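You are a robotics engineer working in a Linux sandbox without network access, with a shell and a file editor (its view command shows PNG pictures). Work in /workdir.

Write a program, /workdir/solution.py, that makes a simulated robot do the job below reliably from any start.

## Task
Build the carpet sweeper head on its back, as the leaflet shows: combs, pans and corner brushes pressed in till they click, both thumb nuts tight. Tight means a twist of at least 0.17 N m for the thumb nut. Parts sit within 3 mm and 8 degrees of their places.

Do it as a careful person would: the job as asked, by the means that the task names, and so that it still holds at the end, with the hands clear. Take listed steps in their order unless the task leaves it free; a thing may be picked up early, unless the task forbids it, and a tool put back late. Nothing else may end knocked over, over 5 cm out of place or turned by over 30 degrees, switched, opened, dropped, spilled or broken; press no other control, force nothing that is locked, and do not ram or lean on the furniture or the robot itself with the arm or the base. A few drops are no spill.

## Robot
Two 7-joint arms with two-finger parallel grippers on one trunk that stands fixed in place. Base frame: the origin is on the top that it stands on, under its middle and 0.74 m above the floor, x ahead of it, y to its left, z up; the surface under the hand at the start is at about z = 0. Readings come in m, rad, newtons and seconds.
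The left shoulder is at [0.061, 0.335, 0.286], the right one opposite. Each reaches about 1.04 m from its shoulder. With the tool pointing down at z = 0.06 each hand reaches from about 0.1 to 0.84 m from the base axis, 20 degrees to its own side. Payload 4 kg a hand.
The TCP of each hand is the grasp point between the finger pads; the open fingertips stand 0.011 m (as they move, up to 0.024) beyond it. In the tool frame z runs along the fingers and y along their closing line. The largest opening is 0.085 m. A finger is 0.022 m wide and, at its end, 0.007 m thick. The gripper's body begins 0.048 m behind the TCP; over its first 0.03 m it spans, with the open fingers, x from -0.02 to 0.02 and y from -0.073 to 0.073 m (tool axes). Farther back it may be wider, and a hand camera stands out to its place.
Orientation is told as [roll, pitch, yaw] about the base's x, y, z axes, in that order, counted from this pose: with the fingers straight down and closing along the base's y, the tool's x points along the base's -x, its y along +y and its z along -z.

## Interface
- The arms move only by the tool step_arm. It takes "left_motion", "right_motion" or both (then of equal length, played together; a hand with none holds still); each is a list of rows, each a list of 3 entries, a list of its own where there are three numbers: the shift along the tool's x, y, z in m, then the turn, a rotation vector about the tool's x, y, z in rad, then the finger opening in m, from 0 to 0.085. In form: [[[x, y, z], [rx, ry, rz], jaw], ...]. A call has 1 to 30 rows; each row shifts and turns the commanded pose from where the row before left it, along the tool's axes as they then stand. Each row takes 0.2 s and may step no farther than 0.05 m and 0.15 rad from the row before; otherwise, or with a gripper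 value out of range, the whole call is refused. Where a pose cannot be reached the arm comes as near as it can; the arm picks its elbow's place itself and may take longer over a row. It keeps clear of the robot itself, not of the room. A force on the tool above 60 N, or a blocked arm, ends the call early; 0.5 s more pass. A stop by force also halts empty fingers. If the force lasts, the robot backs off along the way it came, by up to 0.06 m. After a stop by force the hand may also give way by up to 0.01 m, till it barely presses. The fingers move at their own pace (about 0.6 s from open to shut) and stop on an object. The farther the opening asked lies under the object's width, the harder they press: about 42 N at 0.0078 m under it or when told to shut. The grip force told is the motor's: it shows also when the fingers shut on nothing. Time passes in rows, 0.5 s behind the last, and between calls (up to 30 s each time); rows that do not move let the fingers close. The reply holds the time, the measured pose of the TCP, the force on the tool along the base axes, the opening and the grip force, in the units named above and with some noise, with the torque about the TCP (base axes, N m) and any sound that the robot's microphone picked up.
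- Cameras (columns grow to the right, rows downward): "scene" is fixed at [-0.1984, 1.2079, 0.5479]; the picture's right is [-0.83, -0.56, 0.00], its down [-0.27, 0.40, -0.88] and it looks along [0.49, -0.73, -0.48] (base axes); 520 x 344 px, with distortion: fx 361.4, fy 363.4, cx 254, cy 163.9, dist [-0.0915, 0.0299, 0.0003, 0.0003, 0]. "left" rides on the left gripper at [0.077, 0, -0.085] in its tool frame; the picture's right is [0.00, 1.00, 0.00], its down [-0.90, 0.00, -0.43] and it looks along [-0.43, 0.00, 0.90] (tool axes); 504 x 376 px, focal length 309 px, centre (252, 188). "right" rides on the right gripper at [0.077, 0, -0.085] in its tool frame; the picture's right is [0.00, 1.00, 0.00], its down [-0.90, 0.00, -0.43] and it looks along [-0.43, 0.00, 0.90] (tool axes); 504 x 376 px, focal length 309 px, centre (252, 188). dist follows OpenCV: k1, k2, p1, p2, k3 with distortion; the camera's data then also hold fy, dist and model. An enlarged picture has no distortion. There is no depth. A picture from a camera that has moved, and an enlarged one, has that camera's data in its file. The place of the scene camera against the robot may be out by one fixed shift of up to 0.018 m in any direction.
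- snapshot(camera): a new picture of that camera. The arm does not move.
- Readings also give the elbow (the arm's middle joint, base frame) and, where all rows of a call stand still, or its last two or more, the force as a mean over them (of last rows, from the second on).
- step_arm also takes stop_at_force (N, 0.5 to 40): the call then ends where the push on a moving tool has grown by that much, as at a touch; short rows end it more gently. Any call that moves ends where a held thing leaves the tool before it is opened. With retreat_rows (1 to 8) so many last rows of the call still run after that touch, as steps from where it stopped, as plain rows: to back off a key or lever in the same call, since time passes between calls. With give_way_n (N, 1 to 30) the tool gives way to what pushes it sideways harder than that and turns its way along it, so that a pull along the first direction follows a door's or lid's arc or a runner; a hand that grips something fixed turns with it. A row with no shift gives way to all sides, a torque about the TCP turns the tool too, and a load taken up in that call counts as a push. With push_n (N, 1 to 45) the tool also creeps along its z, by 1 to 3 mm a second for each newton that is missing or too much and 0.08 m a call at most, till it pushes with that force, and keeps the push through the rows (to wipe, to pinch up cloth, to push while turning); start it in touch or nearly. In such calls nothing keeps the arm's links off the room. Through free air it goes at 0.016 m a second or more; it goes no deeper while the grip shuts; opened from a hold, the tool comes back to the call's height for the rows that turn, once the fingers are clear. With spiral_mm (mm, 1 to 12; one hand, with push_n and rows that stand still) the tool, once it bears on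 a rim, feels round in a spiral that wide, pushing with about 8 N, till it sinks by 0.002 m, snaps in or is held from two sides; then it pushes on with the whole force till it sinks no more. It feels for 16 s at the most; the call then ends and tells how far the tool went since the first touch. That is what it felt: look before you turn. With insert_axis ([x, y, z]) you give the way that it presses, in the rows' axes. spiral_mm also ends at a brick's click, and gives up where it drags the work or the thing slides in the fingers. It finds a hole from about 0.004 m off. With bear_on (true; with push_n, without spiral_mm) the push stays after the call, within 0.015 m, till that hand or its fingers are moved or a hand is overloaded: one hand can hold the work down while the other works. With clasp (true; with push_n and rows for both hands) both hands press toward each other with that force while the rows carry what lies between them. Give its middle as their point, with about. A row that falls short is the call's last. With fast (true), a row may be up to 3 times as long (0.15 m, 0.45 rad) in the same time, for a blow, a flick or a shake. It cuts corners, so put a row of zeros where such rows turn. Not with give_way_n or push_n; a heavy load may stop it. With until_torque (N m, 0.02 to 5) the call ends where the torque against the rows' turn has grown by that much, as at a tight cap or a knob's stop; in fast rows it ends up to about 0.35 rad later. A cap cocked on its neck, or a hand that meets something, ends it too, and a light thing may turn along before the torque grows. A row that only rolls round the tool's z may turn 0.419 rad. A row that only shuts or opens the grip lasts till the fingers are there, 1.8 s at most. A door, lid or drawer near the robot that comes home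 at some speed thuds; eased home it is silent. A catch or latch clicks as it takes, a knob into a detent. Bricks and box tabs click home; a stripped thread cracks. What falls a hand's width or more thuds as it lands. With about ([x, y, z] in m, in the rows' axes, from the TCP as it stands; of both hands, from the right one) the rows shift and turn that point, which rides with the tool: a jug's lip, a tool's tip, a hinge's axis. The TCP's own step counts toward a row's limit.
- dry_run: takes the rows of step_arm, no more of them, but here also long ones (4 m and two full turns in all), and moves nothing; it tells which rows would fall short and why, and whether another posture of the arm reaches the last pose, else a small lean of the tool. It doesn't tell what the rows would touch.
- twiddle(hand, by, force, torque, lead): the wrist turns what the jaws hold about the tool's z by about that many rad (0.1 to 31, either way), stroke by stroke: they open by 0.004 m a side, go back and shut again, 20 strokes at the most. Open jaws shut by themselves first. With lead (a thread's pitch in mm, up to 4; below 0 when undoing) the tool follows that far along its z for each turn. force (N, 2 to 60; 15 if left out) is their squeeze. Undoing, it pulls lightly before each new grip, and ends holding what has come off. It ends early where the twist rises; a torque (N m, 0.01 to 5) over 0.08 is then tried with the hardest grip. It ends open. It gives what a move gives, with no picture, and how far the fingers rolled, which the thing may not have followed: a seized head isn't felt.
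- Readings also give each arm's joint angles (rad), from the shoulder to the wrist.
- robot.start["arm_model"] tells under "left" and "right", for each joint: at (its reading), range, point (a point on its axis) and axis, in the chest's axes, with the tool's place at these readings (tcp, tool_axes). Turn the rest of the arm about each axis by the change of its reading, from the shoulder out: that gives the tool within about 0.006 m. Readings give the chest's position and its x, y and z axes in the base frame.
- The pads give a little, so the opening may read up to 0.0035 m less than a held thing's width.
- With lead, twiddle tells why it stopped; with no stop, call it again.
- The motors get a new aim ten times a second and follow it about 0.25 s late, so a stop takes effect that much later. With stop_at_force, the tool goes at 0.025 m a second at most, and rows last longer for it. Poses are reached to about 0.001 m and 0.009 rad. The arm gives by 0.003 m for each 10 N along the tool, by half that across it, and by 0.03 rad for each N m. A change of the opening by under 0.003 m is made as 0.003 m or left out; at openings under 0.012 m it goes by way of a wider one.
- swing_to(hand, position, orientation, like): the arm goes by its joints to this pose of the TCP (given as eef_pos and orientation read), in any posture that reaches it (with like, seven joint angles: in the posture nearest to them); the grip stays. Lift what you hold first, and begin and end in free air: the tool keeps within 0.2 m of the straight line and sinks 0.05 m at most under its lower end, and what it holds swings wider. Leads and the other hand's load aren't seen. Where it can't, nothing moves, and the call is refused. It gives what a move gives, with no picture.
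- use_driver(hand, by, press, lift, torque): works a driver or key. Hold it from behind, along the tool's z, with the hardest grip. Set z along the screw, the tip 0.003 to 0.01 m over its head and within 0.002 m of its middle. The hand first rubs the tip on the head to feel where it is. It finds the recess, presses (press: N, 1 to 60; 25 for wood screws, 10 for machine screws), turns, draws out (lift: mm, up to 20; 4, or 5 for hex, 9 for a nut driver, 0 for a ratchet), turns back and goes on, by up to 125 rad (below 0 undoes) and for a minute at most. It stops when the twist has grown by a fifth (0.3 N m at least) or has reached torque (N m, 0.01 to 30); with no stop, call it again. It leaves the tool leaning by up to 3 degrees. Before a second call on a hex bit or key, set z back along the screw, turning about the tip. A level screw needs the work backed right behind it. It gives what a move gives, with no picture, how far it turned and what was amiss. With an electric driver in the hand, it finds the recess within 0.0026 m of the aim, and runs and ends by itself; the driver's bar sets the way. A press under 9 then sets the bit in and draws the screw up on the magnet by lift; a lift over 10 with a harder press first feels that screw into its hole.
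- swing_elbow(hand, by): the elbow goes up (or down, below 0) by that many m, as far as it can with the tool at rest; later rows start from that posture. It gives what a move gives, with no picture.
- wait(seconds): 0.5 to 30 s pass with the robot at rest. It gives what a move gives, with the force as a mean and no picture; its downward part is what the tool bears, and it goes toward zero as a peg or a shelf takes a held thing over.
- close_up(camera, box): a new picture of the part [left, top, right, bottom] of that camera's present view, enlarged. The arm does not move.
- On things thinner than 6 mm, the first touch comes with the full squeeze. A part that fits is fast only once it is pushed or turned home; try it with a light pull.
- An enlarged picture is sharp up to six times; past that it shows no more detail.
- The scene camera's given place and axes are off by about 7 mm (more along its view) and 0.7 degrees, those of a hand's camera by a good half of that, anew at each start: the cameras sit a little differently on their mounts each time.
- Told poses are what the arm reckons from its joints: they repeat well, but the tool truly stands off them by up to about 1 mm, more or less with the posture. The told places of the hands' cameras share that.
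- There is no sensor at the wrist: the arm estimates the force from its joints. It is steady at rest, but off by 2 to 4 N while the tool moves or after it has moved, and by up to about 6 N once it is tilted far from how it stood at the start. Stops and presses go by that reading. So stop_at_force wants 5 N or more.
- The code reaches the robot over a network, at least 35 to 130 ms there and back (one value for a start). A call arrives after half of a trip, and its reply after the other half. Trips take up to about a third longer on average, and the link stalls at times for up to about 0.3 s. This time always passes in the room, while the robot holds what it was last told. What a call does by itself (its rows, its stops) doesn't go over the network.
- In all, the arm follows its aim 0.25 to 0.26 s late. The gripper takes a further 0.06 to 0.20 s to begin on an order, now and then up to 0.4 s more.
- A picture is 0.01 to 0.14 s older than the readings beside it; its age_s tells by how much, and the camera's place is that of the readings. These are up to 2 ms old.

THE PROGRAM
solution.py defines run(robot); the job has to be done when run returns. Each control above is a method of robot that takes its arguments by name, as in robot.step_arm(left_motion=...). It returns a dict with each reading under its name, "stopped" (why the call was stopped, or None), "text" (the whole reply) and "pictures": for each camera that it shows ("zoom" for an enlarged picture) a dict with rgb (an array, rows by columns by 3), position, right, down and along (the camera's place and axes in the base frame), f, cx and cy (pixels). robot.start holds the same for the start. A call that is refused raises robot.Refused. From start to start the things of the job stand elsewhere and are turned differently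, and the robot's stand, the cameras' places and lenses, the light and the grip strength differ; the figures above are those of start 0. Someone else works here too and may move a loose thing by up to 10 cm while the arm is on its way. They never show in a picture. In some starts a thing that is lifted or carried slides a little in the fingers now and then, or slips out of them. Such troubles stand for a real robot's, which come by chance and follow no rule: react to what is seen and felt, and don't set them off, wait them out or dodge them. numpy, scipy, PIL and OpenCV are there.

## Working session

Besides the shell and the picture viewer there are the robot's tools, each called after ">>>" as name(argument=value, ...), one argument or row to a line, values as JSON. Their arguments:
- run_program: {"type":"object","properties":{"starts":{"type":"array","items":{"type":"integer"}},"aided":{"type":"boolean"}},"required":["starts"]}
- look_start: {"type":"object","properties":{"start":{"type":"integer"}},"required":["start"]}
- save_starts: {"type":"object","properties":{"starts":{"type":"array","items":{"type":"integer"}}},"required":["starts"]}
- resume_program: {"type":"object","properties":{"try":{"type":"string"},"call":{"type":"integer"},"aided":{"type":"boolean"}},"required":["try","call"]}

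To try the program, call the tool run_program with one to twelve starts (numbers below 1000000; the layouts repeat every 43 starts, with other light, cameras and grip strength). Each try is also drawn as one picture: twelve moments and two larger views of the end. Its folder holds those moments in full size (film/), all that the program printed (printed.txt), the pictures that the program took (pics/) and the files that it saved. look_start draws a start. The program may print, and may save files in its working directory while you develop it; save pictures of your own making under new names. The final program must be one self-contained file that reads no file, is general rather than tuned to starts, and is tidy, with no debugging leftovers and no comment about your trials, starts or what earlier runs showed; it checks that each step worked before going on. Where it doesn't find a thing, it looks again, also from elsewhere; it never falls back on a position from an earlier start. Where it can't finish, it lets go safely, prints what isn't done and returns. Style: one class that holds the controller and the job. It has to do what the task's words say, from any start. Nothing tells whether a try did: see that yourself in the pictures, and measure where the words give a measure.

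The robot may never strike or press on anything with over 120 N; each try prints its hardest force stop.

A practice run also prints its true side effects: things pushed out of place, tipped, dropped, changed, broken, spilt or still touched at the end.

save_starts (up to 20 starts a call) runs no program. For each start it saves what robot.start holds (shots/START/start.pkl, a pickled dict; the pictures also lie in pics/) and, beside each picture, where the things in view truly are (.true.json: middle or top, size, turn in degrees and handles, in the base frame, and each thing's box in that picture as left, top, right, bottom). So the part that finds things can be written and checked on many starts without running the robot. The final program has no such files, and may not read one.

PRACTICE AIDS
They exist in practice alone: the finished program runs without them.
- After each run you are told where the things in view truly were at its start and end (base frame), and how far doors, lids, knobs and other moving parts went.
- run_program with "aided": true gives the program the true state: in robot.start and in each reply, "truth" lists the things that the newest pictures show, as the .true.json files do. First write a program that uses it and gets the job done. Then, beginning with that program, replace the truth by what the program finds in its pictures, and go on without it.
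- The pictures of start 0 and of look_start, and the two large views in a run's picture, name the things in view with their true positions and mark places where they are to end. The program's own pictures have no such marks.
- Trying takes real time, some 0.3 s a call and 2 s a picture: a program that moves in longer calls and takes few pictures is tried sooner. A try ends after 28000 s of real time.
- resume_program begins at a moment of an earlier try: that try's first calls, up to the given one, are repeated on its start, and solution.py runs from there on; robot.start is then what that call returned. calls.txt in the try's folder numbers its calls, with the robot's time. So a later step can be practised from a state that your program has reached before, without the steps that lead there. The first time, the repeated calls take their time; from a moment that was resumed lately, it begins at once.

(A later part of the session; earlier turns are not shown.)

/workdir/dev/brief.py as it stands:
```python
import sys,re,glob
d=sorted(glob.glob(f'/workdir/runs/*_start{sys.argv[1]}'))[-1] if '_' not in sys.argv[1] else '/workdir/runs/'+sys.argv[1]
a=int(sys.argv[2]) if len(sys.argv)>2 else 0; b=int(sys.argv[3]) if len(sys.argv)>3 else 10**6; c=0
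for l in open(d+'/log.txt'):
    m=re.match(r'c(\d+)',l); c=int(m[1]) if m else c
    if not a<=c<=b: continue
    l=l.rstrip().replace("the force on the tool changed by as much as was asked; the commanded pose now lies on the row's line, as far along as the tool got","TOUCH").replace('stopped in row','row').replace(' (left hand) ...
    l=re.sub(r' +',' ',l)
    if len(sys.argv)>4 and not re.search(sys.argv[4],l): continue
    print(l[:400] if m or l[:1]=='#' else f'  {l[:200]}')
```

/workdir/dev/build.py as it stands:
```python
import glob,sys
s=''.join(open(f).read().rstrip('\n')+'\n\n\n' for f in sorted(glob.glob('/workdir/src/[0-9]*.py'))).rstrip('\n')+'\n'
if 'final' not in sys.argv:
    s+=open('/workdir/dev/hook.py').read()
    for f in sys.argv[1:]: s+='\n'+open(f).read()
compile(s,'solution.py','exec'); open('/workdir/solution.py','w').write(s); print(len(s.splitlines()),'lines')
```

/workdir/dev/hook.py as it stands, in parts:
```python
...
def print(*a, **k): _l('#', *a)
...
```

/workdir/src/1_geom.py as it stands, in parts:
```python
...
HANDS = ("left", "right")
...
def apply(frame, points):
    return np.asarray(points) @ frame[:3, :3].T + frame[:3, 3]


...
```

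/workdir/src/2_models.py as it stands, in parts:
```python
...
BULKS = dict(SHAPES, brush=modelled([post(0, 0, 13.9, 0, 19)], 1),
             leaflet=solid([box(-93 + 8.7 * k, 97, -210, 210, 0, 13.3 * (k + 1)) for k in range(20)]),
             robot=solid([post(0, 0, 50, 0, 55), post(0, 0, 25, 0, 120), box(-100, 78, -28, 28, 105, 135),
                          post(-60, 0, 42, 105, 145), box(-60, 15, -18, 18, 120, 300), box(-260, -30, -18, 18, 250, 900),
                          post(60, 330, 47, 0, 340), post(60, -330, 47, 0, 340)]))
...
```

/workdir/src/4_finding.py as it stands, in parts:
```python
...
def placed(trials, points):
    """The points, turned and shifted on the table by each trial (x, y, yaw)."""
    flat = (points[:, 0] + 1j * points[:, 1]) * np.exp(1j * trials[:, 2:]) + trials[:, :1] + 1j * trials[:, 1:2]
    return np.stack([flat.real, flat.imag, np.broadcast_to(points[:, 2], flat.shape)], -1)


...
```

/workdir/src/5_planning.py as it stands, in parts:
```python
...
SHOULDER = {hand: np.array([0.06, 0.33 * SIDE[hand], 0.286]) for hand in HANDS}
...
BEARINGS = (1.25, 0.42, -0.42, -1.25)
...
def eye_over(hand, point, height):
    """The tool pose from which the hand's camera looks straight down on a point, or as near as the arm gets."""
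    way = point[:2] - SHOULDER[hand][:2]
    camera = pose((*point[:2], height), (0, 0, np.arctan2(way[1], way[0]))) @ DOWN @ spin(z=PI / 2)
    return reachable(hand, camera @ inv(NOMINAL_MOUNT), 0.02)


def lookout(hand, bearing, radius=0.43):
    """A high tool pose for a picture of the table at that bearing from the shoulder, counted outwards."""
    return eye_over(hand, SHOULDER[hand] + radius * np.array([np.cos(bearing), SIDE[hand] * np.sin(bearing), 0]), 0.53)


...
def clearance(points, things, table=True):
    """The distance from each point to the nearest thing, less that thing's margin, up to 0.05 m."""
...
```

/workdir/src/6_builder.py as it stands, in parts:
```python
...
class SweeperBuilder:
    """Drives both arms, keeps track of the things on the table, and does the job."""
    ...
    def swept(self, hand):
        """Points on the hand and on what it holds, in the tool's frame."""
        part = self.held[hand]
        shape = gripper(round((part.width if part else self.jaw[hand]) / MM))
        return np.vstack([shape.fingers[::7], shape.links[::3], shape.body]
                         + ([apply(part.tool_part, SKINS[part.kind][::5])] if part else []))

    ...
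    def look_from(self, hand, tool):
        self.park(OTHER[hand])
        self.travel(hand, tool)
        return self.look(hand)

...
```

```bash
cd /workdir; cat > dev/x_data.py <<'E'
# dev: after a slip, take extra views centred on the true place of the part
_NAME={'comb':'brush comb','pan':'dust pan','guard':'wheel guard','nut':'thumb nut','brush':'corner brush','wheel':'sweeper wheel','roller':'brush roller','housing':'sweeper housing'}
_lose=SweeperBuilder.lose
def _ls(b,thing,how="is not in its place"):
    thing.slipped='slipped' in how; _lose(b,thing,how)
SweeperBuilder.lose=_ls
def _true(b,thing):
    known=[apply(t.frame,(BULKS[t.kind].low+BULKS[t.kind].high)/2) for t in b.placed() if t.kind==thing.kind]
    c=[t for t in b.robot.truth or [] if t['name']==_NAME[thing.kind] and all(norm(np.array(t['centre'])-k)>.012 for k in known) and not any(t['centre']==o for o in _SEEN)]
    return min(c,key=lambda t:norm(np.array(t['centre'])-thing.frame[:3,3]),default=None)
_SEEN=[]
def data_views(b,thing):
    p=thing.frame[:3,3]; hands=lambda p:sorted(HANDS,key=lambda hand:abs(norm(p[:2]-SHOULDER[hand][:2])-0.42))
    h=hands(p)[0]; t=None
    for tool in [eye_over(h,p,.43)]+[lookout(h,x) for x in BEARINGS]:
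        try: b.look_from(h,tool)
        except Trouble: continue
        t=_true(b,thing)
        if t: break
    print('DROP',thing.kind,'from',np.round(thing.frame[:3,3]*1e3),t and {k:t[k] for k in('centre','yaw','tilt','size') if k in t},'view',_N[1])
    if not t: return None
    p=np.array(t['centre']); h=hands(p)[0]; r=p[:2]-SHOULDER[h][:2]; r/=norm(r); s=np.array([-r[1],r[0]])
    for d in (0*r,.11*s-.03*r,-.11*s-.03*r):
        for z in (.27,.33,.39):
            tool=eye_over(h,np.r_[p[:2]+d,0],z)
            if clearance(apply(tool,b.swept(h)),b.placed()).min()>.02:
                try: b.look_from(h,tool); break
                except Trouble: pass
    return t
_fa=SweeperBuilder.find_again
def _find(b,thing):
    if getattr(thing,'slipped',0): thing.slipped=0; data_views(b,thing)
    return _fa(b,thing)
SweeperBuilder.find_again=_find
E
python3 dev/build.py dev/x_data.py
```

```text
1651 lines
```

>>> run_program(
  starts=[1,2,38,0,13,3,8,21,6,9,10,11],
  aided=true,
)

```text
start 1: the program ran to its end; ended at 1638 s after 908 calls; force stops 0; side effects: none; picture: runs/016_start1/film.png
truly, at the start (base frame, m): sweeper housing middle [0.268, 0.157, 0.03], turned 90.0 degrees; brush roller middle [0.157, 0.439, 0.028], turned -86.0 degrees; wheel guard middle [0.56, -0.195, 0.004], turned 1.0 degrees; brush roller middle [0.229, 0.443, 0.028], turned -86.0 degrees; wheel guard middle [0.332, -0.173, 0.004], turned 6.0 degrees; sweeper wheel middle [0.249, -0.031, 0.03], turned -93.0 degrees; sweeper wheel middle [0.246, -0.083, 0.03], turned -93.0 degrees; sweeper wheel middle [0.244, -0.135, 0.03], turned -93.0 degrees; sweeper wheel middle [0.24, -0.187, 0.03], turned -93.0 degrees; brush comb middle [0.439, 0.291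, 0.019], turned -76.0 degrees; dust pan middle [0.34, 0.427, 0.02], turned -99.0 degrees; thumb nut middle [0.473, -0.397, 0.005], turned -67.0 degrees; brush comb middle [0.439, 0.037, 0.005], turned -113.0 degrees; dust pan middle [0.522, 0.492, 0.02], turned -157.0 degrees; thumb nut middle [0.462, -0.276, 0.005], turned -84.0 degrees; corner brush middle [0.327, -0.051, 0.01], turned 74.0 degrees
truly, at the end (base frame, m): sweeper housing middle [0.269, 0.145, 0.03], turned 90.0 degrees; brush roller middle [0.291, 0.145, 0.04], turned 90.0 degrees; wheel guard middle [0.269, 0.245, 0.048], turned -90.0 degrees; brush roller middle [0.246, 0.145, 0.04], turned 90.0 degrees; wheel guard middle [0.268, 0.044, 0.048], turned 90.0 degrees; sweeper wheel middle [0.217, 0.245, 0.04], turned -91.0 degrees; sweeper wheel middle [0.216, 0.045, 0.04], turned -91.0 degrees; sweeper wheel middle [0.321, 0.244, 0.04], turned -91.0 degrees; sweeper wheel middle [0.32, 0.044, 0.04], turned -90.0 degrees; brush comb middle [0.316, 0.145, 0.023], turned -90.0 degrees; dust pan middle [0.193, 0.145, 0.024], turned -90.0 degrees; thumb nut middle [0.269, 0.245, 0.057], turned 134.0 degrees; brush comb middle [0.222, 0.145, 0.023], turned 90.0 degrees; dust pan middle [0.344, 0.145, 0.024], turned 90.0 degrees; thumb nut middle [0.268, 0.045, 0.057], turned 153.0 degrees; corner brush middle [0.349, 0.28, 0.054], turned 140.0 degrees
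# Trouble: the pan does not go into its seat.
# Trouble: the fingers did not shut on the nut.
# Trouble: the nut is not in its place.
# Trouble: the brush is not seen as it was gripped.
# The sweeper head is built.
 real 2058

start 2: the program ran to its end; ended at 1419 s after 734 calls; force stops 0; side effects: none; picture: runs/016_start2/film.png
truly, at the start (base frame, m): sweeper housing middle [0.276, 0.24, 0.03], turned 97.0 degrees; brush roller middle [0.218, 0.529, 0.028], turned -84.0 degrees; wheel guard middle [0.413, 0.008, 0.004], turned -97.0 degrees; brush roller middle [0.29, 0.537, 0.028], turned -84.0 degrees; wheel guard middle [0.403, -0.059, 0.004], turned -82.0 degrees; sweeper wheel middle [0.225, 0.002, 0.03], turned -93.0 degrees; sweeper wheel middle [0.223, -0.05, 0.03], turned -93.0 degrees; sweeper wheel middle [0.22, -0.102, 0.03], turned -93.0 degrees; sweeper wheel middle [0.217, -0.154, 0.03], turned -93.0 degrees; brush comb middle [0.437, 0.349, 0.019], turned -89.0 degrees; dust pan middle [0.374, 0.606, 0.02], turned -97.0 degrees; thumb nut middle [0.652, -0.14, 0.005], turned 32.0 degrees; brush comb middle [0.458, 0.154, 0.019], turned -83.0 degrees; dust pan middle [0.459, 0.592, 0.02], turned -98.0 degrees; thumb nut middle [0.6, -0.005, 0.005], turned -13.0 degrees; corner brush middle [0.419, -0.219, 0.01], turned -132.0 degrees
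truly, at the end (base frame, m): sweeper housing middle [0.273, 0.221, 0.03], turned 95.0 degrees; brush roller middle [0.295, 0.224, 0.04], turned 95.0 degrees; wheel guard middle [0.263, 0.321, 0.048], turned -84.0 degrees; brush roller middle [0.251, 0.219, 0.04], turned 95.0 degrees; wheel guard middle [0.282, 0.122, 0.048], turned -85.0 degrees; sweeper wheel middle [0.212, 0.316, 0.04], turned -85.0 degrees; sweeper wheel middle [0.315, 0.326, 0.04], turned -84.0 degrees; sweeper wheel middle [0.23, 0.118, 0.04], turned -85.0 degrees; sweeper wheel middle [0.334, 0.127, 0.04], turned -85.0 degrees; brush comb middle [0.32, 0.226, 0.023], turned 95.0 degrees; dust pan middle [0.197, 0.214, 0.024], turned -85.0 degrees; thumb nut middle [0.263, 0.321, 0.057], turned 144.0 degrees; brush comb middle [0.226, 0.217, 0.023], turned -85.0 degrees; dust pan middle [0.348, 0.229, 0.024], turned -85.0 degrees; thumb nut middle [0.282, 0.122, 0.057], turned 52.0 degrees; corner brush middle [0.365, 0.095, 0.054], turned -159.0 degrees
# Trouble: the nut did not come tight.
# Trouble: the right hand has no clear way.
# Trouble: the right hand has no clear way.
# Trouble: the right hand has no clear way.
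# Trouble: the right hand has no clear way.
# The sweeper head is built.
 real 1763

start 38: the program ran to its end; ended at 871 s after 510 calls; force stops 0; side effects: none; picture: runs/016_start38/film.png
truly, at the start (base frame, m): sweeper housing middle [0.196, 0.55, 0.03], turned 25.0 degrees; brush roller middle [0.137, 0.833, 0.028], turned -89.0 degrees; wheel guard middle [0.339, 0.293, 0.004], turned -7.0 degrees; brush roller middle [0.209, 0.834, 0.028], turned -89.0 degrees; wheel guard middle [0.555, 0.269, 0.004], turned -89.0 degrees; sweeper wheel middle [0.216, 0.311, 0.03], turned -81.0 degrees; sweeper wheel middle [0.224, 0.26, 0.03], turned -81.0 degrees; sweeper wheel middle [0.233, 0.209, 0.03], turned -81.0 degrees; sweeper wheel middle [0.24, 0.157, 0.03], turned -81.0 degrees; brush comb middle [0.443, 0.643, 0.019], turned -105.0 degrees; dust pan middle [0.372, 0.9, 0.02], turned -65.0 degrees; thumb nut middle [0.146, 0.273, 0.005], turned -58.0 degrees; brush comb middle [0.423, 0.396, 0.019], turned -96.0 degrees; dust pan middle [0.494, 0.86, 0.02], turned -95.0 degrees; thumb nut middle [0.251, 0.03, 0.005], turned -8.0 degrees; corner brush middle [0.463, 0.102, 0.01], turned -10.0 degrees
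truly, at the end (base frame, m): sweeper housing middle [0.193, 0.55, 0.03], turned 26.0 degrees; brush roller middle [0.202, 0.529, 0.04], turned -154.0 degrees; wheel guard middle [0.103, 0.506, 0.048], turned -155.0 degrees; brush roller middle [0.183, 0.569, 0.04], turned -154.0 degrees; wheel guard middle [0.283, 0.593, 0.048], turned 26.0 degrees; sweeper wheel middle [0.126, 0.46, 0.04], turned 26.0 degrees; sweeper wheel middle [0.305, 0.546, 0.04], turned 25.0 degrees; sweeper wheel middle [0.081, 0.553, 0.04], turned 26.0 degrees; sweeper wheel middle [0.261, 0.64, 0.04], turned 26.0 degrees; brush comb middle [0.213, 0.507, 0.023], turned -154.0 degrees; dust pan middle [0.16, 0.618, 0.024], turned 26.0 degrees; thumb nut middle [0.213, -0.764, 0.005], turned -155.0 degrees; brush comb middle [0.173, 0.592, 0.023], turned -154.0 degrees; dust pan middle [0.226, 0.481, 0.024], turned -154.0 degrees; thumb nut middle [0.283, 0.593, 0.057], turned -95.0 degrees; corner brush middle [0.463, 0.102, 0.01], turned -10.0 degrees
# Trouble: swing_to was refused: it found no way there; nothing moved.
# Trouble: swing_to was refused: it found no way there; nothing moved.
# Trouble: the nut can't be passed to the other hand.
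# Trouble: the nut can't be passed to the other hand.
# Trouble: the nut can't be passed to the other hand.
# Not done: 1 x nut, 4 x brush.
 real 992

start 0: the program ran to its end; ended at 1277 s after 832 calls; force stops 0; side effects: none; picture: runs/016_start0/film.png
truly, at the start (base frame, m): sweeper housing middle [0.207, 0.581, 0.03], turned -177.0 degrees; brush roller middle [0.189, 0.816, 0.028], turned -65.0 degrees; wheel guard middle [0.443, 0.157, 0.004], turned 112.0 degrees; brush roller middle [0.254, 0.846, 0.028], turned -65.0 degrees; wheel guard middle [0.37, 0.324, 0.004], turned 5.0 degrees; sweeper wheel middle [0.218, 0.421, 0.03], turned -105.0 degrees; sweeper wheel middle [0.205, 0.371, 0.03], turned -105.0 degrees; sweeper wheel middle [0.191, 0.321, 0.03], turned -105.0 degrees; sweeper wheel middle [0.176, 0.271, 0.03], turned -105.0 degrees; brush comb middle [0.417, 0.662, 0.005], turned 94.0 degrees; dust pan middle [0.37, 0.86, 0.02], turned -87.0 degrees; thumb nut middle [0.41, 0.011, 0.005], turned -70.0 degrees; brush comb middle [0.467, 0.421, 0.019], turned -111.0 degrees; dust pan middle [0.55, 0.826, 0.02], turned 162.0 degrees; corner brush middle [0.293, 0.246, 0.01], turned -56.0 degrees; corner brush middle [0.28, 0.352, 0.01], turned -96.0 degrees
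truly, at the end (base frame, m): sweeper housing middle [0.206, 0.576, 0.03], turned -177.0 degrees; brush roller middle [0.189, 0.816, 0.028], turned -65.0 degrees; wheel guard middle [0.443, 0.157, 0.004], turned 112.0 degrees; brush roller middle [0.254, 0.846, 0.028], turned -65.0 degrees; wheel guard middle [0.37, 0.324, 0.004], turned 5.0 degrees; sweeper wheel middle [0.308, 0.528, 0.04], turned 2.0 degrees; sweeper wheel middle [0.108, 0.519, 0.04], turned 2.0 degrees; sweeper wheel middle [0.257, 0.43, 0.014], turned 115.0 degrees; sweeper wheel middle [0.303, 0.632, 0.04], turned 3.0 degrees; brush comb middle [0.208, 0.529, 0.023], turned 3.0 degrees; dust pan middle [0.209, 0.5, 0.024], turned 3.0 degrees; thumb nut middle [0.41, 0.011, 0.005], turned -70.0 degrees; brush comb middle [0.203, 0.623, 0.023], turned -177.0 degrees; dust pan middle [0.202, 0.651, 0.024], turned -177.0 degrees; corner brush middle [0.293, 0.246, 0.01], turned -56.0 degrees; corner brush middle [0.28, 0.352, 0.01], turned -96.0 degrees
# Trouble: the wheel is not in its place.
# Trouble: the wheel is not in its place.
# Trouble: the wheel is not in its place.
# Trouble: the wheel is not in its place.
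# Trouble: the wheel is out of reach.
# Not done: 1 x wheel, 2 x roller, 2 x guard, 2 x nut, 4 x brush.
 real 1056

start 13: the program ran to its end; ended at 1330 s after 680 calls; force stops 0; side effects: none; picture: runs/016_start13/film.png
truly, at the start (base frame, m): sweeper housing middle [0.231, 0.555, 0.03], turned 82.0 degrees; wheel guard middle [0.386, 0.312, 0.004], turned -93.0 degrees; brush roller middle [0.286, 0.838, 0.028], turned -98.0 degrees; wheel guard middle [0.56, 0.22, 0.004], turned 152.0 degrees; sweeper wheel middle [0.25, 0.322, 0.03], turned -97.0 degrees; sweeper wheel middle [0.244, 0.27, 0.03], turned -97.0 degrees; sweeper wheel middle [0.238, 0.219, 0.03], turned -97.0 degrees; sweeper wheel middle [0.231, 0.167, 0.03], turned -97.0 degrees; brush comb middle [0.406, 0.626, 0.019], turned -77.0 degrees; dust pan middle [0.387, 0.836, 0.02], turned -90.0 degrees; thumb nut middle [0.387, 0.229, 0.005], turned 62.0 degrees; brush comb middle [0.457, 0.433, 0.005], turned 88.0 degrees; dust pan middle [0.516, 0.899, 0.02], turned 36.0 degrees; thumb nut middle [0.392, 0.009, 0.005], turned -36.0 degrees; corner brush middle [0.146, 0.232, 0.01], turned -145.0 degrees; corner brush middle [0.058, 0.136, 0.01], turned 141.0 degrees
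truly, at the end (base frame, m): sweeper housing middle [0.262, 0.58, 0.03], turned 76.0 degrees; brush roller middle [0.284, 0.574, 0.04], turned -104.0 degrees; wheel guard middle [0.287, 0.677, 0.048], turned -105.0 degrees; brush roller middle [0.241, 0.585, 0.04], turned -105.0 degrees; wheel guard middle [0.238, 0.483, 0.048], turned -104.0 degrees; sweeper wheel middle [0.288, 0.47, 0.04], turned -104.0 degrees; sweeper wheel middle [0.188, 0.496, 0.04], turned -104.0 degrees; sweeper wheel middle [0.237, 0.691, 0.04], turned -105.0 degrees; sweeper wheel middle [0.337, 0.664, 0.04], turned -105.0 degrees; brush comb middle [0.217, 0.592, 0.023], turned -104.0 degrees; dust pan middle [0.336, 0.562, 0.024], turned -104.0 degrees; thumb nut middle [0.238, 0.483, 0.057], turned 65.0 degrees; brush comb middle [0.308, 0.569, 0.023], turned -104.0 degrees; dust pan middle [0.189, 0.599, 0.024], turned 76.0 degrees; thumb nut middle [0.287, 0.677, 0.057], turned 159.0 degrees; corner brush middle [0.146, 0.232, 0.01], turned -145.0 degrees
# Trouble: the brush is out of reach.
# Trouble: the brush is out of reach.
# Trouble: the brush is out of reach.
# Trouble: the brush is out of reach.
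# Trouble: the brush is out of reach.
# Not done: 1 x brush.
 real 1667

start 3: the program ran to its end; ended at 1017 s after 591 calls; force stops 0; side effects: none; picture: runs/016_start3/film.png
truly, at the start (base frame, m): sweeper housing middle [0.274, 0.61, 0.03], turned -88.0 degrees; brush roller middle [0.192, 0.936, 0.028], turned -90.0 degrees; wheel guard middle [0.325, 0.355, 0.004], turned -86.0 degrees; brush roller middle [0.264, 0.936, 0.028], turned -90.0 degrees; wheel guard middle [0.504, 0.303, 0.004], turned 39.0 degrees; sweeper wheel middle [0.183, 0.418, 0.03], turned -89.0 degrees; sweeper wheel middle [0.184, 0.366, 0.03], turned -89.0 degrees; sweeper wheel middle [0.185, 0.314, 0.03], turned -89.0 degrees; sweeper wheel middle [0.184, 0.262, 0.03], turned -89.0 degrees; brush comb middle [0.092, 0.653, 0.005], turned -75.0 degrees; dust pan middle [0.052, 0.87, 0.02], turned -94.0 degrees; thumb nut middle [0.176, 0.056, 0.005], turned 140.0 degrees; brush comb middle [0.415, 0.495, 0.019], turned -90.0 degrees; dust pan middle [0.355, 0.888, 0.02], turned -89.0 degrees; thumb nut middle [0.465, 0.143, 0.005], turned 51.0 degrees; corner brush middle [0.319, 0.411, 0.01], turned -97.0 degrees
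truly, at the end (base frame, m): sweeper housing middle [0.262, 0.61, 0.03], turned -87.0 degrees; brush roller middle [0.284, 0.607, 0.034], turned -87.0 degrees; wheel guard middle [0.325, 0.355, 0.004], turned -86.0 degrees; brush roller middle [0.239, 0.609, 0.04], turned -87.0 degrees; wheel guard middle [0.504, 0.303, 0.004], turned 39.0 degrees; sweeper wheel middle [0.309, 0.712, 0.04], turned -88.0 degrees; sweeper wheel middle [0.205, 0.706, 0.04], turned -87.0 degrees; sweeper wheel middle [0.319, 0.513, 0.04], turned -87.0 degrees; sweeper wheel middle [0.215, 0.507, 0.04], turned -87.0 degrees; brush comb middle [0.215, 0.607, 0.023], turned 93.0 degrees; dust pan middle [0.186, 0.606, 0.024], turned 93.0 degrees; thumb nut middle [0.176, 0.056, 0.005], turned 140.0 degrees; brush comb middle [0.309, 0.612, 0.023], turned -87.0 degrees; dust pan middle [0.338, 0.613, 0.024], turned -87.0 degrees; thumb nut middle [0.465, 0.143, 0.005], turned 51.0 degrees; corner brush middle [0.319, 0.411, 0.01], turned -97.0 degrees
# Trouble: the roller is out of reach.
# Trouble: the roller is out of reach.
# Trouble: the roller is out of reach.
# Trouble: the roller is out of reach.
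# Trouble: the roller is out of reach.
# Not done: 1 x roller, 2 x guard, 2 x nut, 4 x brush.
 real 1195

start 8: the program ran to its end; ended at 281 s after 189 calls; force stops 0; side effects: none; picture: runs/016_start8/film.png
truly, at the start (base frame, m): sweeper housing middle [0.277, 0.27, 0.03], turned -84.0 degrees; brush roller middle [0.15, 0.557, 0.028], turned -71.0 degrees; wheel guard middle [0.405, 0.018, 0.004], turned -90.0 degrees; brush roller middle [0.218, 0.58, 0.028], turned -71.0 degrees; wheel guard middle [0.585, -0.114, 0.004], turned 160.0 degrees; sweeper wheel middle [0.258, 0.038, 0.03], turned -94.0 degrees; sweeper wheel middle [0.255, -0.013, 0.03], turned -94.0 degrees; sweeper wheel middle [0.251, -0.065, 0.03], turned -94.0 degrees; sweeper wheel middle [0.247, -0.117, 0.03], turned -94.0 degrees; brush comb middle [0.477, 0.352, 0.019], turned -101.0 degrees; dust pan middle [0.355, 0.594, 0.02], turned -78.0 degrees; thumb nut middle [0.436, -0.046, 0.005], turned 48.0 degrees; brush comb middle [0.446, 0.145, 0.005], turned 84.0 degrees; dust pan middle [0.554, 0.628, 0.02], turned 56.0 degrees; thumb nut middle [0.155, 0.079, 0.005], turned -102.0 degrees; corner brush middle [0.39, -0.121, 0.01], turned -15.0 degrees
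truly, at the end (base frame, m): sweeper housing middle [0.276, 0.27, 0.03], turned -84.0 degrees; brush roller middle [0.15, 0.557, 0.028], turned -71.0 degrees; wheel guard middle [0.405, 0.018, 0.004], turned -90.0 degrees; brush roller middle [0.218, 0.58, 0.028], turned -71.0 degrees; wheel guard middle [0.585, -0.114, 0.004], turned 160.0 degrees; sweeper wheel middle [0.258, 0.038, 0.03], turned -94.0 degrees; sweeper wheel middle [0.255, -0.013, 0.03], turned -94.0 degrees; sweeper wheel middle [0.251, -0.065, 0.03], turned -94.0 degrees; sweeper wheel middle [0.247, -0.117, 0.03], turned -94.0 degrees; brush comb middle [0.323, 0.275, 0.023], turned -84.0 degrees; dust pan middle [0.351, 0.278, 0.024], turned -84.0 degrees; thumb nut middle [0.436, -0.046, 0.005], turned 48.0 degrees; brush comb middle [0.229, 0.265, 0.023], turned 96.0 degrees; dust pan middle [0.554, 0.628, 0.02], turned 56.0 degrees; thumb nut middle [0.155, 0.079, 0.005], turned -102.0 degrees; corner brush middle [0.39, -0.121, 0.01], turned -15.0 degrees
# Trouble: the left hand was stopped on its way.
# Trouble: the left hand was stopped on its way.
# Trouble: the left hand was stopped on its way.
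# Trouble: the left hand was stopped on its way.
# Trouble: the left hand was stopped on its way.
# Not done: 1 x pan, 4 x wheel, 2 x roller, 2 x guard, 2 x nut, 4 x brush.
 real 325

start 21: the program ran to its end; ended at 1650 s after 991 calls; force stops 0; side effects: none; picture: runs/016_start21/film.png
truly, at the start (base frame, m): sweeper housing middle [0.265, 0.269, 0.03], turned -97.0 degrees; brush roller middle [0.168, 0.556, 0.028], turned -91.0 degrees; wheel guard middle [0.376, 0.034, 0.004], turned 72.0 degrees; brush roller middle [0.24, 0.555, 0.028], turned -91.0 degrees; wheel guard middle [0.36, -0.056, 0.004], turned -100.0 degrees; sweeper wheel middle [0.134, 0.031, 0.03], turned -60.0 degrees; sweeper wheel middle [0.16, -0.014, 0.03], turned -60.0 degrees; sweeper wheel middle [0.186, -0.058, 0.03], turned -60.0 degrees; sweeper wheel middle [0.211, -0.104, 0.03], turned -60.0 degrees; brush comb middle [0.445, 0.265, 0.005], turned 80.0 degrees; dust pan middle [0.316, 0.582, 0.02], turned -98.0 degrees; thumb nut middle [0.43, 0.119, 0.005], turned 93.0 degrees; brush comb middle [0.611, -0.088, 0.005], turned 89.0 degrees; dust pan middle [0.526, 0.585, 0.02], turned -112.0 degrees; thumb nut middle [0.33, -0.157, 0.005], turned 103.0 degrees; corner brush middle [0.409, -0.278, 0.01], turned 153.0 degrees
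truly, at the end (base frame, m): sweeper housing middle [0.292, 0.271, 0.03], turned -97.0 degrees; brush roller middle [0.27, 0.274, 0.04], turned 83.0 degrees; wheel guard middle [0.28, 0.171, 0.048], turned 83.0 degrees; brush roller middle [0.314, 0.269, 0.04], turned 83.0 degrees; wheel guard middle [0.304, 0.37, 0.048], turned -97.0 degrees; sweeper wheel middle [0.252, 0.376, 0.04], turned -96.0 degrees; sweeper wheel middle [0.356, 0.364, 0.04], turned 83.0 degrees; sweeper wheel middle [0.332, 0.165, 0.04], turned -97.0 degrees; brush comb middle [0.246, 0.276, 0.023], turned 83.0 degrees; dust pan middle [0.367, 0.262, 0.024], turned -97.0 degrees; dust pan middle [0.217, 0.279, 0.024], turned 83.0 degrees; thumb nut middle [0.304, 0.37, 0.057], turned -71.0 degrees; corner brush middle [0.356, 0.127, 0.054], turned -55.0 degrees; corner brush middle [0.546, -0.17, 0.01], turned 13.0 degrees; corner brush middle [0.387, 0.395, 0.054], turned -149.0 degrees; soap pump middle [0.345, 0.806, 0.062], turned -90.0 degrees
# Trouble: the brush is not in its place.
# Trouble: the brush is out of reach.
# Trouble: the brush is out of reach.
# Trouble: the brush is out of reach.
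# Trouble: the brush is out of reach.
# Not done: 1 x brush.
 real 1978

start 6: the program ran to its end; ended at 1447 s after 729 calls; force stops 0; side effects: none; picture: runs/016_start6/film.png
truly, at the start (base frame, m): sweeper housing middle [0.33, 0.267, 0.03], turned -87.0 degrees; brush roller middle [0.281, 0.573, 0.028], turned -59.0 degrees; wheel guard middle [0.371, -0.053, 0.004], turned -141.0 degrees; brush roller middle [0.342, 0.61, 0.028], turned -59.0 degrees; wheel guard middle [0.295, -0.247, 0.004], turned 135.0 degrees; sweeper wheel middle [0.256, 0.06, 0.03], turned -90.0 degrees; sweeper wheel middle [0.256, 0.008, 0.03], turned -90.0 degrees; sweeper wheel middle [0.256, -0.044, 0.03], turned -90.0 degrees; sweeper wheel middle [0.254, -0.096, 0.03], turned -90.0 degrees; brush comb middle [0.464, 0.335, 0.019], turned -93.0 degrees; dust pan middle [0.531, 0.593, 0.02], turned 71.0 degrees; brush comb middle [0.465, 0.145, 0.019], turned -90.0 degrees; dust pan middle [0.447, 0.55, 0.02], turned -90.0 degrees; thumb nut middle [0.544, -0.135, 0.005], turned 86.0 degrees; corner brush middle [0.131, 0.231, 0.01], turned 59.0 degrees; corner brush middle [0.52, -0.026, 0.01], turned -100.0 degrees
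truly, at the end (base frame, m): sweeper housing middle [0.328, 0.266, 0.03], turned -89.0 degrees; brush roller middle [0.351, 0.266, 0.04], turned 91.0 degrees; wheel guard middle [0.329, 0.166, 0.048], turned -89.0 degrees; brush roller middle [0.306, 0.266, 0.04], turned 91.0 degrees; wheel guard middle [0.327, 0.366, 0.048], turned -90.0 degrees; sweeper wheel middle [0.381, 0.166, 0.04], turned -91.0 degrees; sweeper wheel middle [0.277, 0.165, 0.04], turned -90.0 degrees; sweeper wheel middle [0.379, 0.366, 0.04], turned -89.0 degrees; sweeper wheel middle [0.275, 0.366, 0.04], turned -90.0 degrees; dust pan middle [0.404, 0.267, 0.024], turned 91.0 degrees; thumb nut middle [0.329, 0.166, 0.057], turned 118.0 degrees; brush comb middle [0.281, 0.265, 0.023], turned -89.0 degrees; dust pan middle [0.252, 0.265, 0.024], turned -89.0 degrees; thumb nut middle [0.327, 0.366, 0.057], turned 59.0 degrees; corner brush middle [0.41, 0.132, 0.054], turned -165.0 degrees; corner brush middle [0.407, 0.402, 0.054], turned -34.0 degrees
# Trouble: the brush is out of reach.
# Trouble: the brush is out of reach.
# Trouble: the brush is out of reach.
# Trouble: the brush is out of reach.
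# Trouble: the brush is out of reach.
# Not done: 1 x brush.
 real 1727

start 9: the program ran to its end; ended at 1389 s after 689 calls; force stops 0; side effects: none; picture: runs/016_start9/film.png
truly, at the start (base frame, m): sweeper housing middle [0.32, 0.236, 0.03], turned -91.0 degrees; brush roller middle [0.157, 0.58, 0.028], turned -111.0 degrees; wheel guard middle [0.404, 0.035, 0.004], turned -85.0 degrees; wheel guard middle [0.374, -0.297, 0.004], turned 118.0 degrees; sweeper wheel middle [0.253, 0.01, 0.03], turned -93.0 degrees; sweeper wheel middle [0.251, -0.041, 0.03], turned -93.0 degrees; sweeper wheel middle [0.248, -0.093, 0.03], turned -93.0 degrees; sweeper wheel middle [0.244, -0.145, 0.03], turned -93.0 degrees; brush comb middle [0.469, 0.365, 0.005], turned 84.0 degrees; thumb nut middle [0.479, -0.08, 0.005], turned -82.0 degrees; dust pan middle [0.476, 0.584, 0.02], turned 84.0 degrees; corner brush middle [0.633, -0.056, 0.01], turned 49.0 degrees; corner brush middle [0.182, -0.224, 0.01], turned -104.0 degrees; corner brush middle [0.547, -0.086, 0.01], turned -166.0 degrees; corner brush middle [0.474, -0.194, 0.01], turned 137.0 degrees; sweeper leaflet middle [0.609, 0.25, 0.133], turned -90.0 degrees
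truly, at the end (base frame, m): sweeper housing middle [0.309, 0.243, 0.03], turned -95.0 degrees; brush roller middle [0.331, 0.24, 0.04], turned 85.0 degrees; wheel guard middle [0.317, 0.342, 0.048], turned -95.0 degrees; brush roller middle [0.287, 0.244, 0.04], turned 85.0 degrees; wheel guard middle [0.301, 0.143, 0.048], turned 85.0 degrees; sweeper wheel middle [0.248, 0.147, 0.04], turned -96.0 degrees; sweeper wheel middle [0.37, 0.338, 0.04], turned -95.0 degrees; sweeper wheel middle [0.352, 0.139, 0.04], turned -96.0 degrees; dust pan middle [0.384, 0.236, 0.024], turned 85.0 degrees; thumb nut middle [0.3, 0.143, 0.057], turned 35.0 degrees; corner brush middle [0.633, -0.056, 0.01], turned 49.0 degrees; corner brush middle [0.376, 0.101, 0.054], turned -146.0 degrees; corner brush middle [0.401, 0.37, 0.054], turned -53.0 degrees; corner brush middle [0.217, 0.116, 0.054], turned -145.0 degrees; hand wash carton middle [0.333, -0.645, 0.05], turned -90.0 degrees; soap pump middle [0.413, 0.806, 0.062], turned -90.0 degrees
# Trouble: the brush is out of reach.
# Trouble: the brush is out of reach.
# Trouble: the brush is out of reach.
# Trouble: the brush is out of reach.
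# Trouble: the brush is out of reach.
# Not done: 1 x brush.
 real 1683

start 10: the program ran to its end; ended at 975 s after 582 calls; force stops 0; side effects: none; picture: runs/016_start10/film.png
truly, at the start (base frame, m): sweeper housing middle [0.289, 0.167, 0.03], turned 94.0 degrees; brush roller middle [0.203, 0.46, 0.028], turned -105.0 degrees; wheel guard middle [0.526, -0.333, 0.004], turned -82.0 degrees; brush roller middle [0.272, 0.441, 0.028], turned -105.0 degrees; wheel guard middle [0.323, -0.132, 0.004], turned -179.0 degrees; sweeper wheel middle [0.25, -0.053, 0.03], turned -96.0 degrees; sweeper wheel middle [0.244, -0.105, 0.03], turned -96.0 degrees; sweeper wheel middle [0.239, -0.157, 0.03], turned -96.0 degrees; sweeper wheel middle [0.232, -0.208, 0.03], turned -96.0 degrees; brush comb middle [0.449, 0.245, 0.019], turned -79.0 degrees; dust pan middle [0.365, 0.502, 0.02], turned -88.0 degrees; thumb nut middle [0.138, 0.049, 0.005], turned -115.0 degrees; brush comb middle [0.43, 0.031, 0.019], turned -93.0 degrees; dust pan middle [0.511, 0.57, 0.02], turned -14.0 degrees; corner brush middle [0.26, -0.381, 0.01], turned -102.0 degrees; corner brush middle [0.48, -0.214, 0.01], turned 19.0 degrees
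truly, at the end (base frame, m): sweeper housing middle [0.298, 0.179, 0.03], turned 94.0 degrees; brush roller middle [0.32, 0.181, 0.04], turned 95.0 degrees; wheel guard middle [0.526, -0.333, 0.004], turned -82.0 degrees; brush roller middle [0.275, 0.178, 0.04], turned 94.0 degrees; wheel guard middle [0.323, -0.132, 0.004], turned -179.0 degrees; sweeper wheel middle [0.238, 0.275, 0.04], turned -85.0 degrees; sweeper wheel middle [0.342, 0.283, 0.04], turned -85.0 degrees; thumb nut middle [0.138, 0.049, 0.005], turned -115.0 degrees; brush comb middle [0.251, 0.176, 0.023], turned -85.0 degrees; dust pan middle [0.373, 0.185, 0.024], turned -86.0 degrees; corner brush middle [0.26, -0.381, 0.01], turned -102.0 degrees; corner brush middle [0.48, -0.214, 0.01], turned 19.0 degrees; corner brush middle [0.27, -0.317, 0.01], turned 91.0 degrees; soap pump middle [0.345, 0.706, 0.062], turned -90.0 degrees; soap pump middle [0.345, 0.774, 0.062], turned -90.0 degrees; hand wash carton middle [0.333, -0.745, 0.05], turned -90.0 degrees
# Trouble: the roller is out of reach.
# Trouble: the roller is out of reach.
# Trouble: the roller is out of reach.
# Trouble: the roller is out of reach.
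# Trouble: the roller is out of reach.
# Not done: 1 x roller, 2 x guard, 2 x nut, 4 x brush.
 real 1016

start 11: the program ran to its end; ended at 2152 s after 1233 calls; force stops 0; side effects: none; picture: runs/016_start11/film.png
truly, at the start (base frame, m): sweeper housing middle [0.268, 0.147, 0.03], turned -83.0 degrees; brush roller middle [0.189, 0.467, 0.028], turned -70.0 degrees; wheel guard middle [0.371, -0.09, 0.004], turned -93.0 degrees; brush roller middle [0.257, 0.492, 0.028], turned -70.0 degrees; wheel guard middle [0.41, -0.143, 0.004], turned -88.0 degrees; sweeper wheel middle [0.241, -0.062, 0.03], turned -90.0 degrees; sweeper wheel middle [0.241, -0.114, 0.03], turned -90.0 degrees; sweeper wheel middle [0.241, -0.166, 0.03], turned -90.0 degrees; sweeper wheel middle [0.24, -0.218, 0.03], turned -90.0 degrees; brush comb middle [0.46, 0.277, 0.005], turned 72.0 degrees; dust pan middle [0.401, 0.469, 0.02], turned -88.0 degrees; brush comb middle [0.429, 0.037, 0.005], turned -95.0 degrees; dust pan middle [0.551, 0.517, 0.02], turned 87.0 degrees; thumb nut middle [0.528, -0.102, 0.005], turned -39.0 degrees; corner brush middle [0.324, -0.202, 0.01], turned 149.0 degrees; corner brush middle [0.421, -0.302, 0.01], turned -7.0 degrees
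truly, at the end (base frame, m): sweeper housing middle [0.268, 0.152, 0.03], turned -83.0 degrees; brush roller middle [0.29, 0.155, 0.04], turned 97.0 degrees; wheel guard middle [0.28, 0.052, 0.048], turned -83.0 degrees; brush roller middle [0.246, 0.149, 0.04], turned 97.0 degrees; wheel guard middle [0.256, 0.251, 0.048], turned -82.0 degrees; sweeper wheel middle [0.204, 0.244, 0.04], turned -82.0 degrees; sweeper wheel middle [0.307, 0.258, 0.04], turned -83.0 degrees; sweeper wheel middle [0.229, 0.045, 0.04], turned -83.0 degrees; sweeper wheel middle [0.332, 0.059, 0.04], turned -83.0 degrees; brush comb middle [0.221, 0.146, 0.023], turned 97.0 degrees; dust pan middle [0.193, 0.142, 0.024], turned -83.0 degrees; thumb nut middle [0.281, 0.052, 0.057], turned 69.0 degrees; dust pan middle [0.343, 0.161, 0.024], turned 97.0 degrees; thumb nut middle [0.256, 0.251, 0.057], turned 63.0 degrees; corner brush middle [0.324, -0.202, 0.01], turned 149.0 degrees; corner brush middle [0.364, 0.028, 0.054], turned -164.0 degrees
# Trouble: the housing was not found.
# Trouble: the housing was not found.
# Trouble: the housing was not found.
# Trouble: the housing was not found.
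# Trouble: the housing was not found.
# Not done: 3 x brush.
 real 2291
```

```bash
cd /workdir; cat > dev/tr.sh <<'E'
#!/bin/bash
# tr.sh RUNNO [maxlines] : troubles of each start, repeats folded
for d in runs/$1_start*; do echo "== ${d#runs/}"; awk '/^c[0-9]/{c=$1} /view [0-9]/{v=$3} /^# (Trouble|DROP|Not done|INJ)|Traceback/{s=$0; sub(/^# (Trouble: )?/,"",s); if(s==last){n++}else{if(n)print "     x" n+1; n=0; print c,"v" v,s}; last=s} END{if(n)print "     x" n+1}' $d/log.txt | head -${2:-12} | cut -c1-170; done
E
chmod +x dev/tr.sh; dev/tr.sh 016
```

```text
== 016_start0
c130 v21 the comb slipped out of the left hand.
c135 vcomb DROP comb from [367.  62.  30.] {'centre': [0.366, 0.061, 0.019], 'yaw': 27.0, 'tilt': 0, 'size': [0.17, 0.014, 0.038]} view 22
c301 v50 the wheel slipped out of the left hand.
c306 vwheel DROP wheel from [309. 458. 113.] {'centre': [0.257, 0.43, 0.014], 'yaw': 115.0, 'tilt': 90, 'size': [0.027, 0.046, 0.046]} view 51
c333 v58 the wheel is not in its place.
     x11
c830 v174 the wheel is out of reach.
c832 v174 Not done: 1 x wheel, 2 x roller, 2 x guard, 2 x nut, 4 x brush.
== 016_start1
c278 v31 the pan does not go into its seat.
c608 v91 the fingers did not shut on the nut.
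c644 v97 the nut is not in its place.
c774 v115 the brush is not seen as it was gripped.
== 016_start10
c348 v65 the roller is not in its place.
c385 v74 the roller is out of reach.
     x6
c582 v117 Not done: 1 x roller, 2 x guard, 2 x nut, 4 x brush.
== 016_start11
c48 v11 the comb slipped out of the left hand.
c53 vcomb DROP comb from [440.  40.  98.] {'centre': [0.431, 0.035, 0.005], 'yaw': -92.0, 'tilt': 99, 'size': [0.17, 0.014, 0.038]} view 12
c230 v37 the comb does not go into its seat.
     x2
c782 v130 the housing is not in its place.
c832 v142 the brush slipped out of the right hand.
c909 v160 the housing was not found.
     x5
c1233 v232 Not done: 3 x brush.
== 016_start13
c641 v112 the brush is not in its place.
c649 v114 the brush is out of reach.
     x6
c680 v120 Not done: 1 x brush.
== 016_start2
c468 v82 the left hand has no clear way.
c519 v90 the nut did not come tight.
c698 v119 the right hand has no clear way.
     x4
== 016_start21
c353 v57 the roller can't be gripped that way.
c612 v95 the left hand has no clear way.
     x4
c717 v97 the brush is not in its place.
c742 v102 the brush is not seen between the fingers.
c885 v122 the brush does not go into its seat.
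c925 v128 the brush is not in its place.
     x3
c973 v139 the brush is out of reach.
     x4
c991 v142 Not done: 1 x brush.
== 016_start3
c118 v22 the right hand fell short.
c425 v74 the roller is not in its place.
c468 v83 the roller is out of reach.
     x6
c591 v109 Not done: 1 x roller, 2 x guard, 2 x nut, 4 x brush.
== 016_start38
c418 v74 the left hand has no clear way.
     x4
c492 v85 the nut can't be passed to the other hand.
     x4
c498 v85 swing_to was refused: it found no way there; nothing moved.
     x4
c499 v85 the nut can't be passed to the other hand.
     x3
c506 v85 Not done: 1 x nut, 4 x brush.
== 016_start6
c375 v66 the guard is not in its place.
c557 v97 the brush slipped out of the left hand.
c575 vbrush DROP brush from [  99. -104.   82.] None view 102
c646 v113 the brush is out of reach.
     x7
c729 v130 Not done: 1 x brush.
== 016_start8
c181 v25 the left hand was stopped on its way.
     x7
c189 v25 Not done: 1 x pan, 4 x wheel, 2 x roller, 2 x guard, 2 x nut, 4 x brush.
== 016_start9
c644 v109 the brush is not in its place.
c663 v113 the brush is out of reach.
     x6
c689 v118 Not done: 1 x brush.
```

```bash
cd /workdir; python3 dev/brief.py 016_start8 128 184 | grep -v "  fit" | cut -c1-260 | tail -42
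```

```text
c144 view 21 take
c146 t225 l take/stand_off n5 [362.8 596.5 82. ] F [-0.96, 0.57, 0.3] o14.1 g0
c147 view 22 take
c148 t226 l take/grip/settle n2 [363.2 596.7 82.3] F [-1.0, 0.4, -0.9] o14.1 g0
c149 t227 l take/grip/settle n2 [362.1 595.4 82. ] F [0.0, -0.5, -2.8] o14.1 g0
c150 t230 l take/grip/feel n9 [355.9 593.7 41.3] F [-0.4, 1.3, -0.3] o14.1 g0
c151 t231 l take/grip/settle n2 [356.4 594.9 42.5] F [-1.5, 0.2, 0.0] o14.1 g0
c152 t232 l take/grip/settle n2 [356.4 594.4 42.5] F [0.9, 2.0, -1.9] o14.1 g0
c153 t233 l take/grip/set_jaw n2 [356.3 594.4 42.6] F [0.77, 2.24, -1.82] o6.1 g42
c154 view 23 take/grip
c155 t234 l n4 [356.6 594.3 72.6] F [-0.6, -0.4, -1.3] o6.1 g42
c157 t237 l insert/travel n12 [352.2 279.1 126.5] F [0.2, 1.8, -0.6] o6.1 g43
c158 view 24 insert/take_aim
c160 t240 l insert n4 [354.2 278.7 91.2] F [-0.9, 0.2, -0.6] o6.1 g42
c161 view 25 insert/take_aim
c162 t242 l _lw/lower/settle n2 [353.7 279.1 91.7] F [-1.0, -0.7, -1.3] o6.1 g42
c163 t242 l _lw/lower/settle n2 [353.9 279.2 91.6] F [-0.5, 0.7, -0.9] o6.1 g42
c164 t243 l _lw/lower/settle n2 [354.2 278.2 91.2] F [1.1, 2.6, -0.8] o6.1 g42
c165 t244 l _lw/lower/settle n2 [353.9 278.1 92. ] F [0.6, 1.5, -2.6] o6.1 g42
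c166 t245 l _lw/lower/settle n2 [353.9 278.7 92. ] F [0.3, 0.7, 0.6] o6.1 g42
c167 t248 l _lw/lower/feel n8 [353.2 279. 55.6] F [-0.3, 0.4, 0.2] o6.1 g42
c168 t248 l _lw/lower/settle n2 [354.2 277.5 57. ] F [-0.6, 1.4, -0.9] o6.1 g42
c169 t249 l _lw/lower/settle n2 [354. 278.8 56.9] F [0.1, 0.2, -1.5] o6.1 g42
c170 t251 l _lw/lower/touch_down n3 [353.9 278.8 56.8] F [0.06, 0.3, -1.49] o6.1 g42
c171 t253 l lower/touch_down/feel n8 [354.2 279. 48.2] F [0.8, -1.1, -0.7] o6.1 g42 row 8: TOUCH
c172 t254 l lower/touch_down/bear n4 [354.4 279. 48. ] F [0.58, -0.99, 1.69] o6.1 g42
c173 t256 l lower/press/bear n4 [354.3 278.8 47.9] F [0.75, -0.75, 6.89] o6.1 g42
c174 t257 l lower/press/bear n4 [354.5 278.7 47.8] F [-1.57, -0.76, 15.17] o6.1 g42
c175 t258 l lower/press/bear n4 [354.3 278.8 46.6] F [-2.14, 0.7, 18.49] o6.1 g43 heard: snap
c176 t260 l lower/press/bear n4 [354.4 278.8 46.6] F [-3.2, 0.84, 28.84] o6.1 g43
c177 t261 l lower/press/bear n4 [352.6 278.2 46.7] F [0.88, -0.36, -1.44] o6.1 g42
# lower pan True [-1.2 -0.4 -1. ]
c178 t262 l insert/let_go/set_jaw n2 [352.6 278.2 46.7] F [-0.11, -1.18, -1.75] o14.1 g0
c179 t264 l insert/let_go/back_off n5 [359.9 278.9 91.6] F [-1.4, 0.2, -2.5] o14.1 g0
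c181 t269 l take/travel n18 [582.8 590.5 157.6] F [-0.1, 1.8, 1.1] o85.1 g0 the left wrist leant on something, up to 78 N | hardest press of base, trunk or arm so far: 69 N | stops so far: 1 | row 18: the arm was blocked (hand on something outside)
# Trouble: the left hand was stopped on its way.
c182 t271 l withdraw/back_off n5 [594.5 581.2 191. ] F [-1.0, 0.9, -2.1] o85.1 g0 the left wrist leant on something, up to 33 N | hardest press of base, trunk or arm so far: 69 N | stops so far: 2 | row 5: the arm was blocked (hand on something outside)
# Trouble: the left hand was stopped on its way.
c183 t272 l withdraw/back_off n5 [593.2 579.7 193.8] F [-0.6, 1.4, -1.1] o85.1 g0 the left wrist leant on something, up to 47 N | hardest press of base, trunk or arm so far: 69 N | stops so far: 3 | row 2: the arm was blocked (hand on something outside)
# Trouble: the left hand was stopped on its way.
c184 t272 l withdraw/back_off n5 [590.9 577.9 195.8] F [0.0, 0.2, -1.9] o85.1 g0 the left wrist leant on something, up to 51 N | hardest press of base, trunk or arm so far: 69 N | stops so far: 4 | row 2: the arm was blocked (hand on something outside)
# Trouble: the left hand was stopped on its way.
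```

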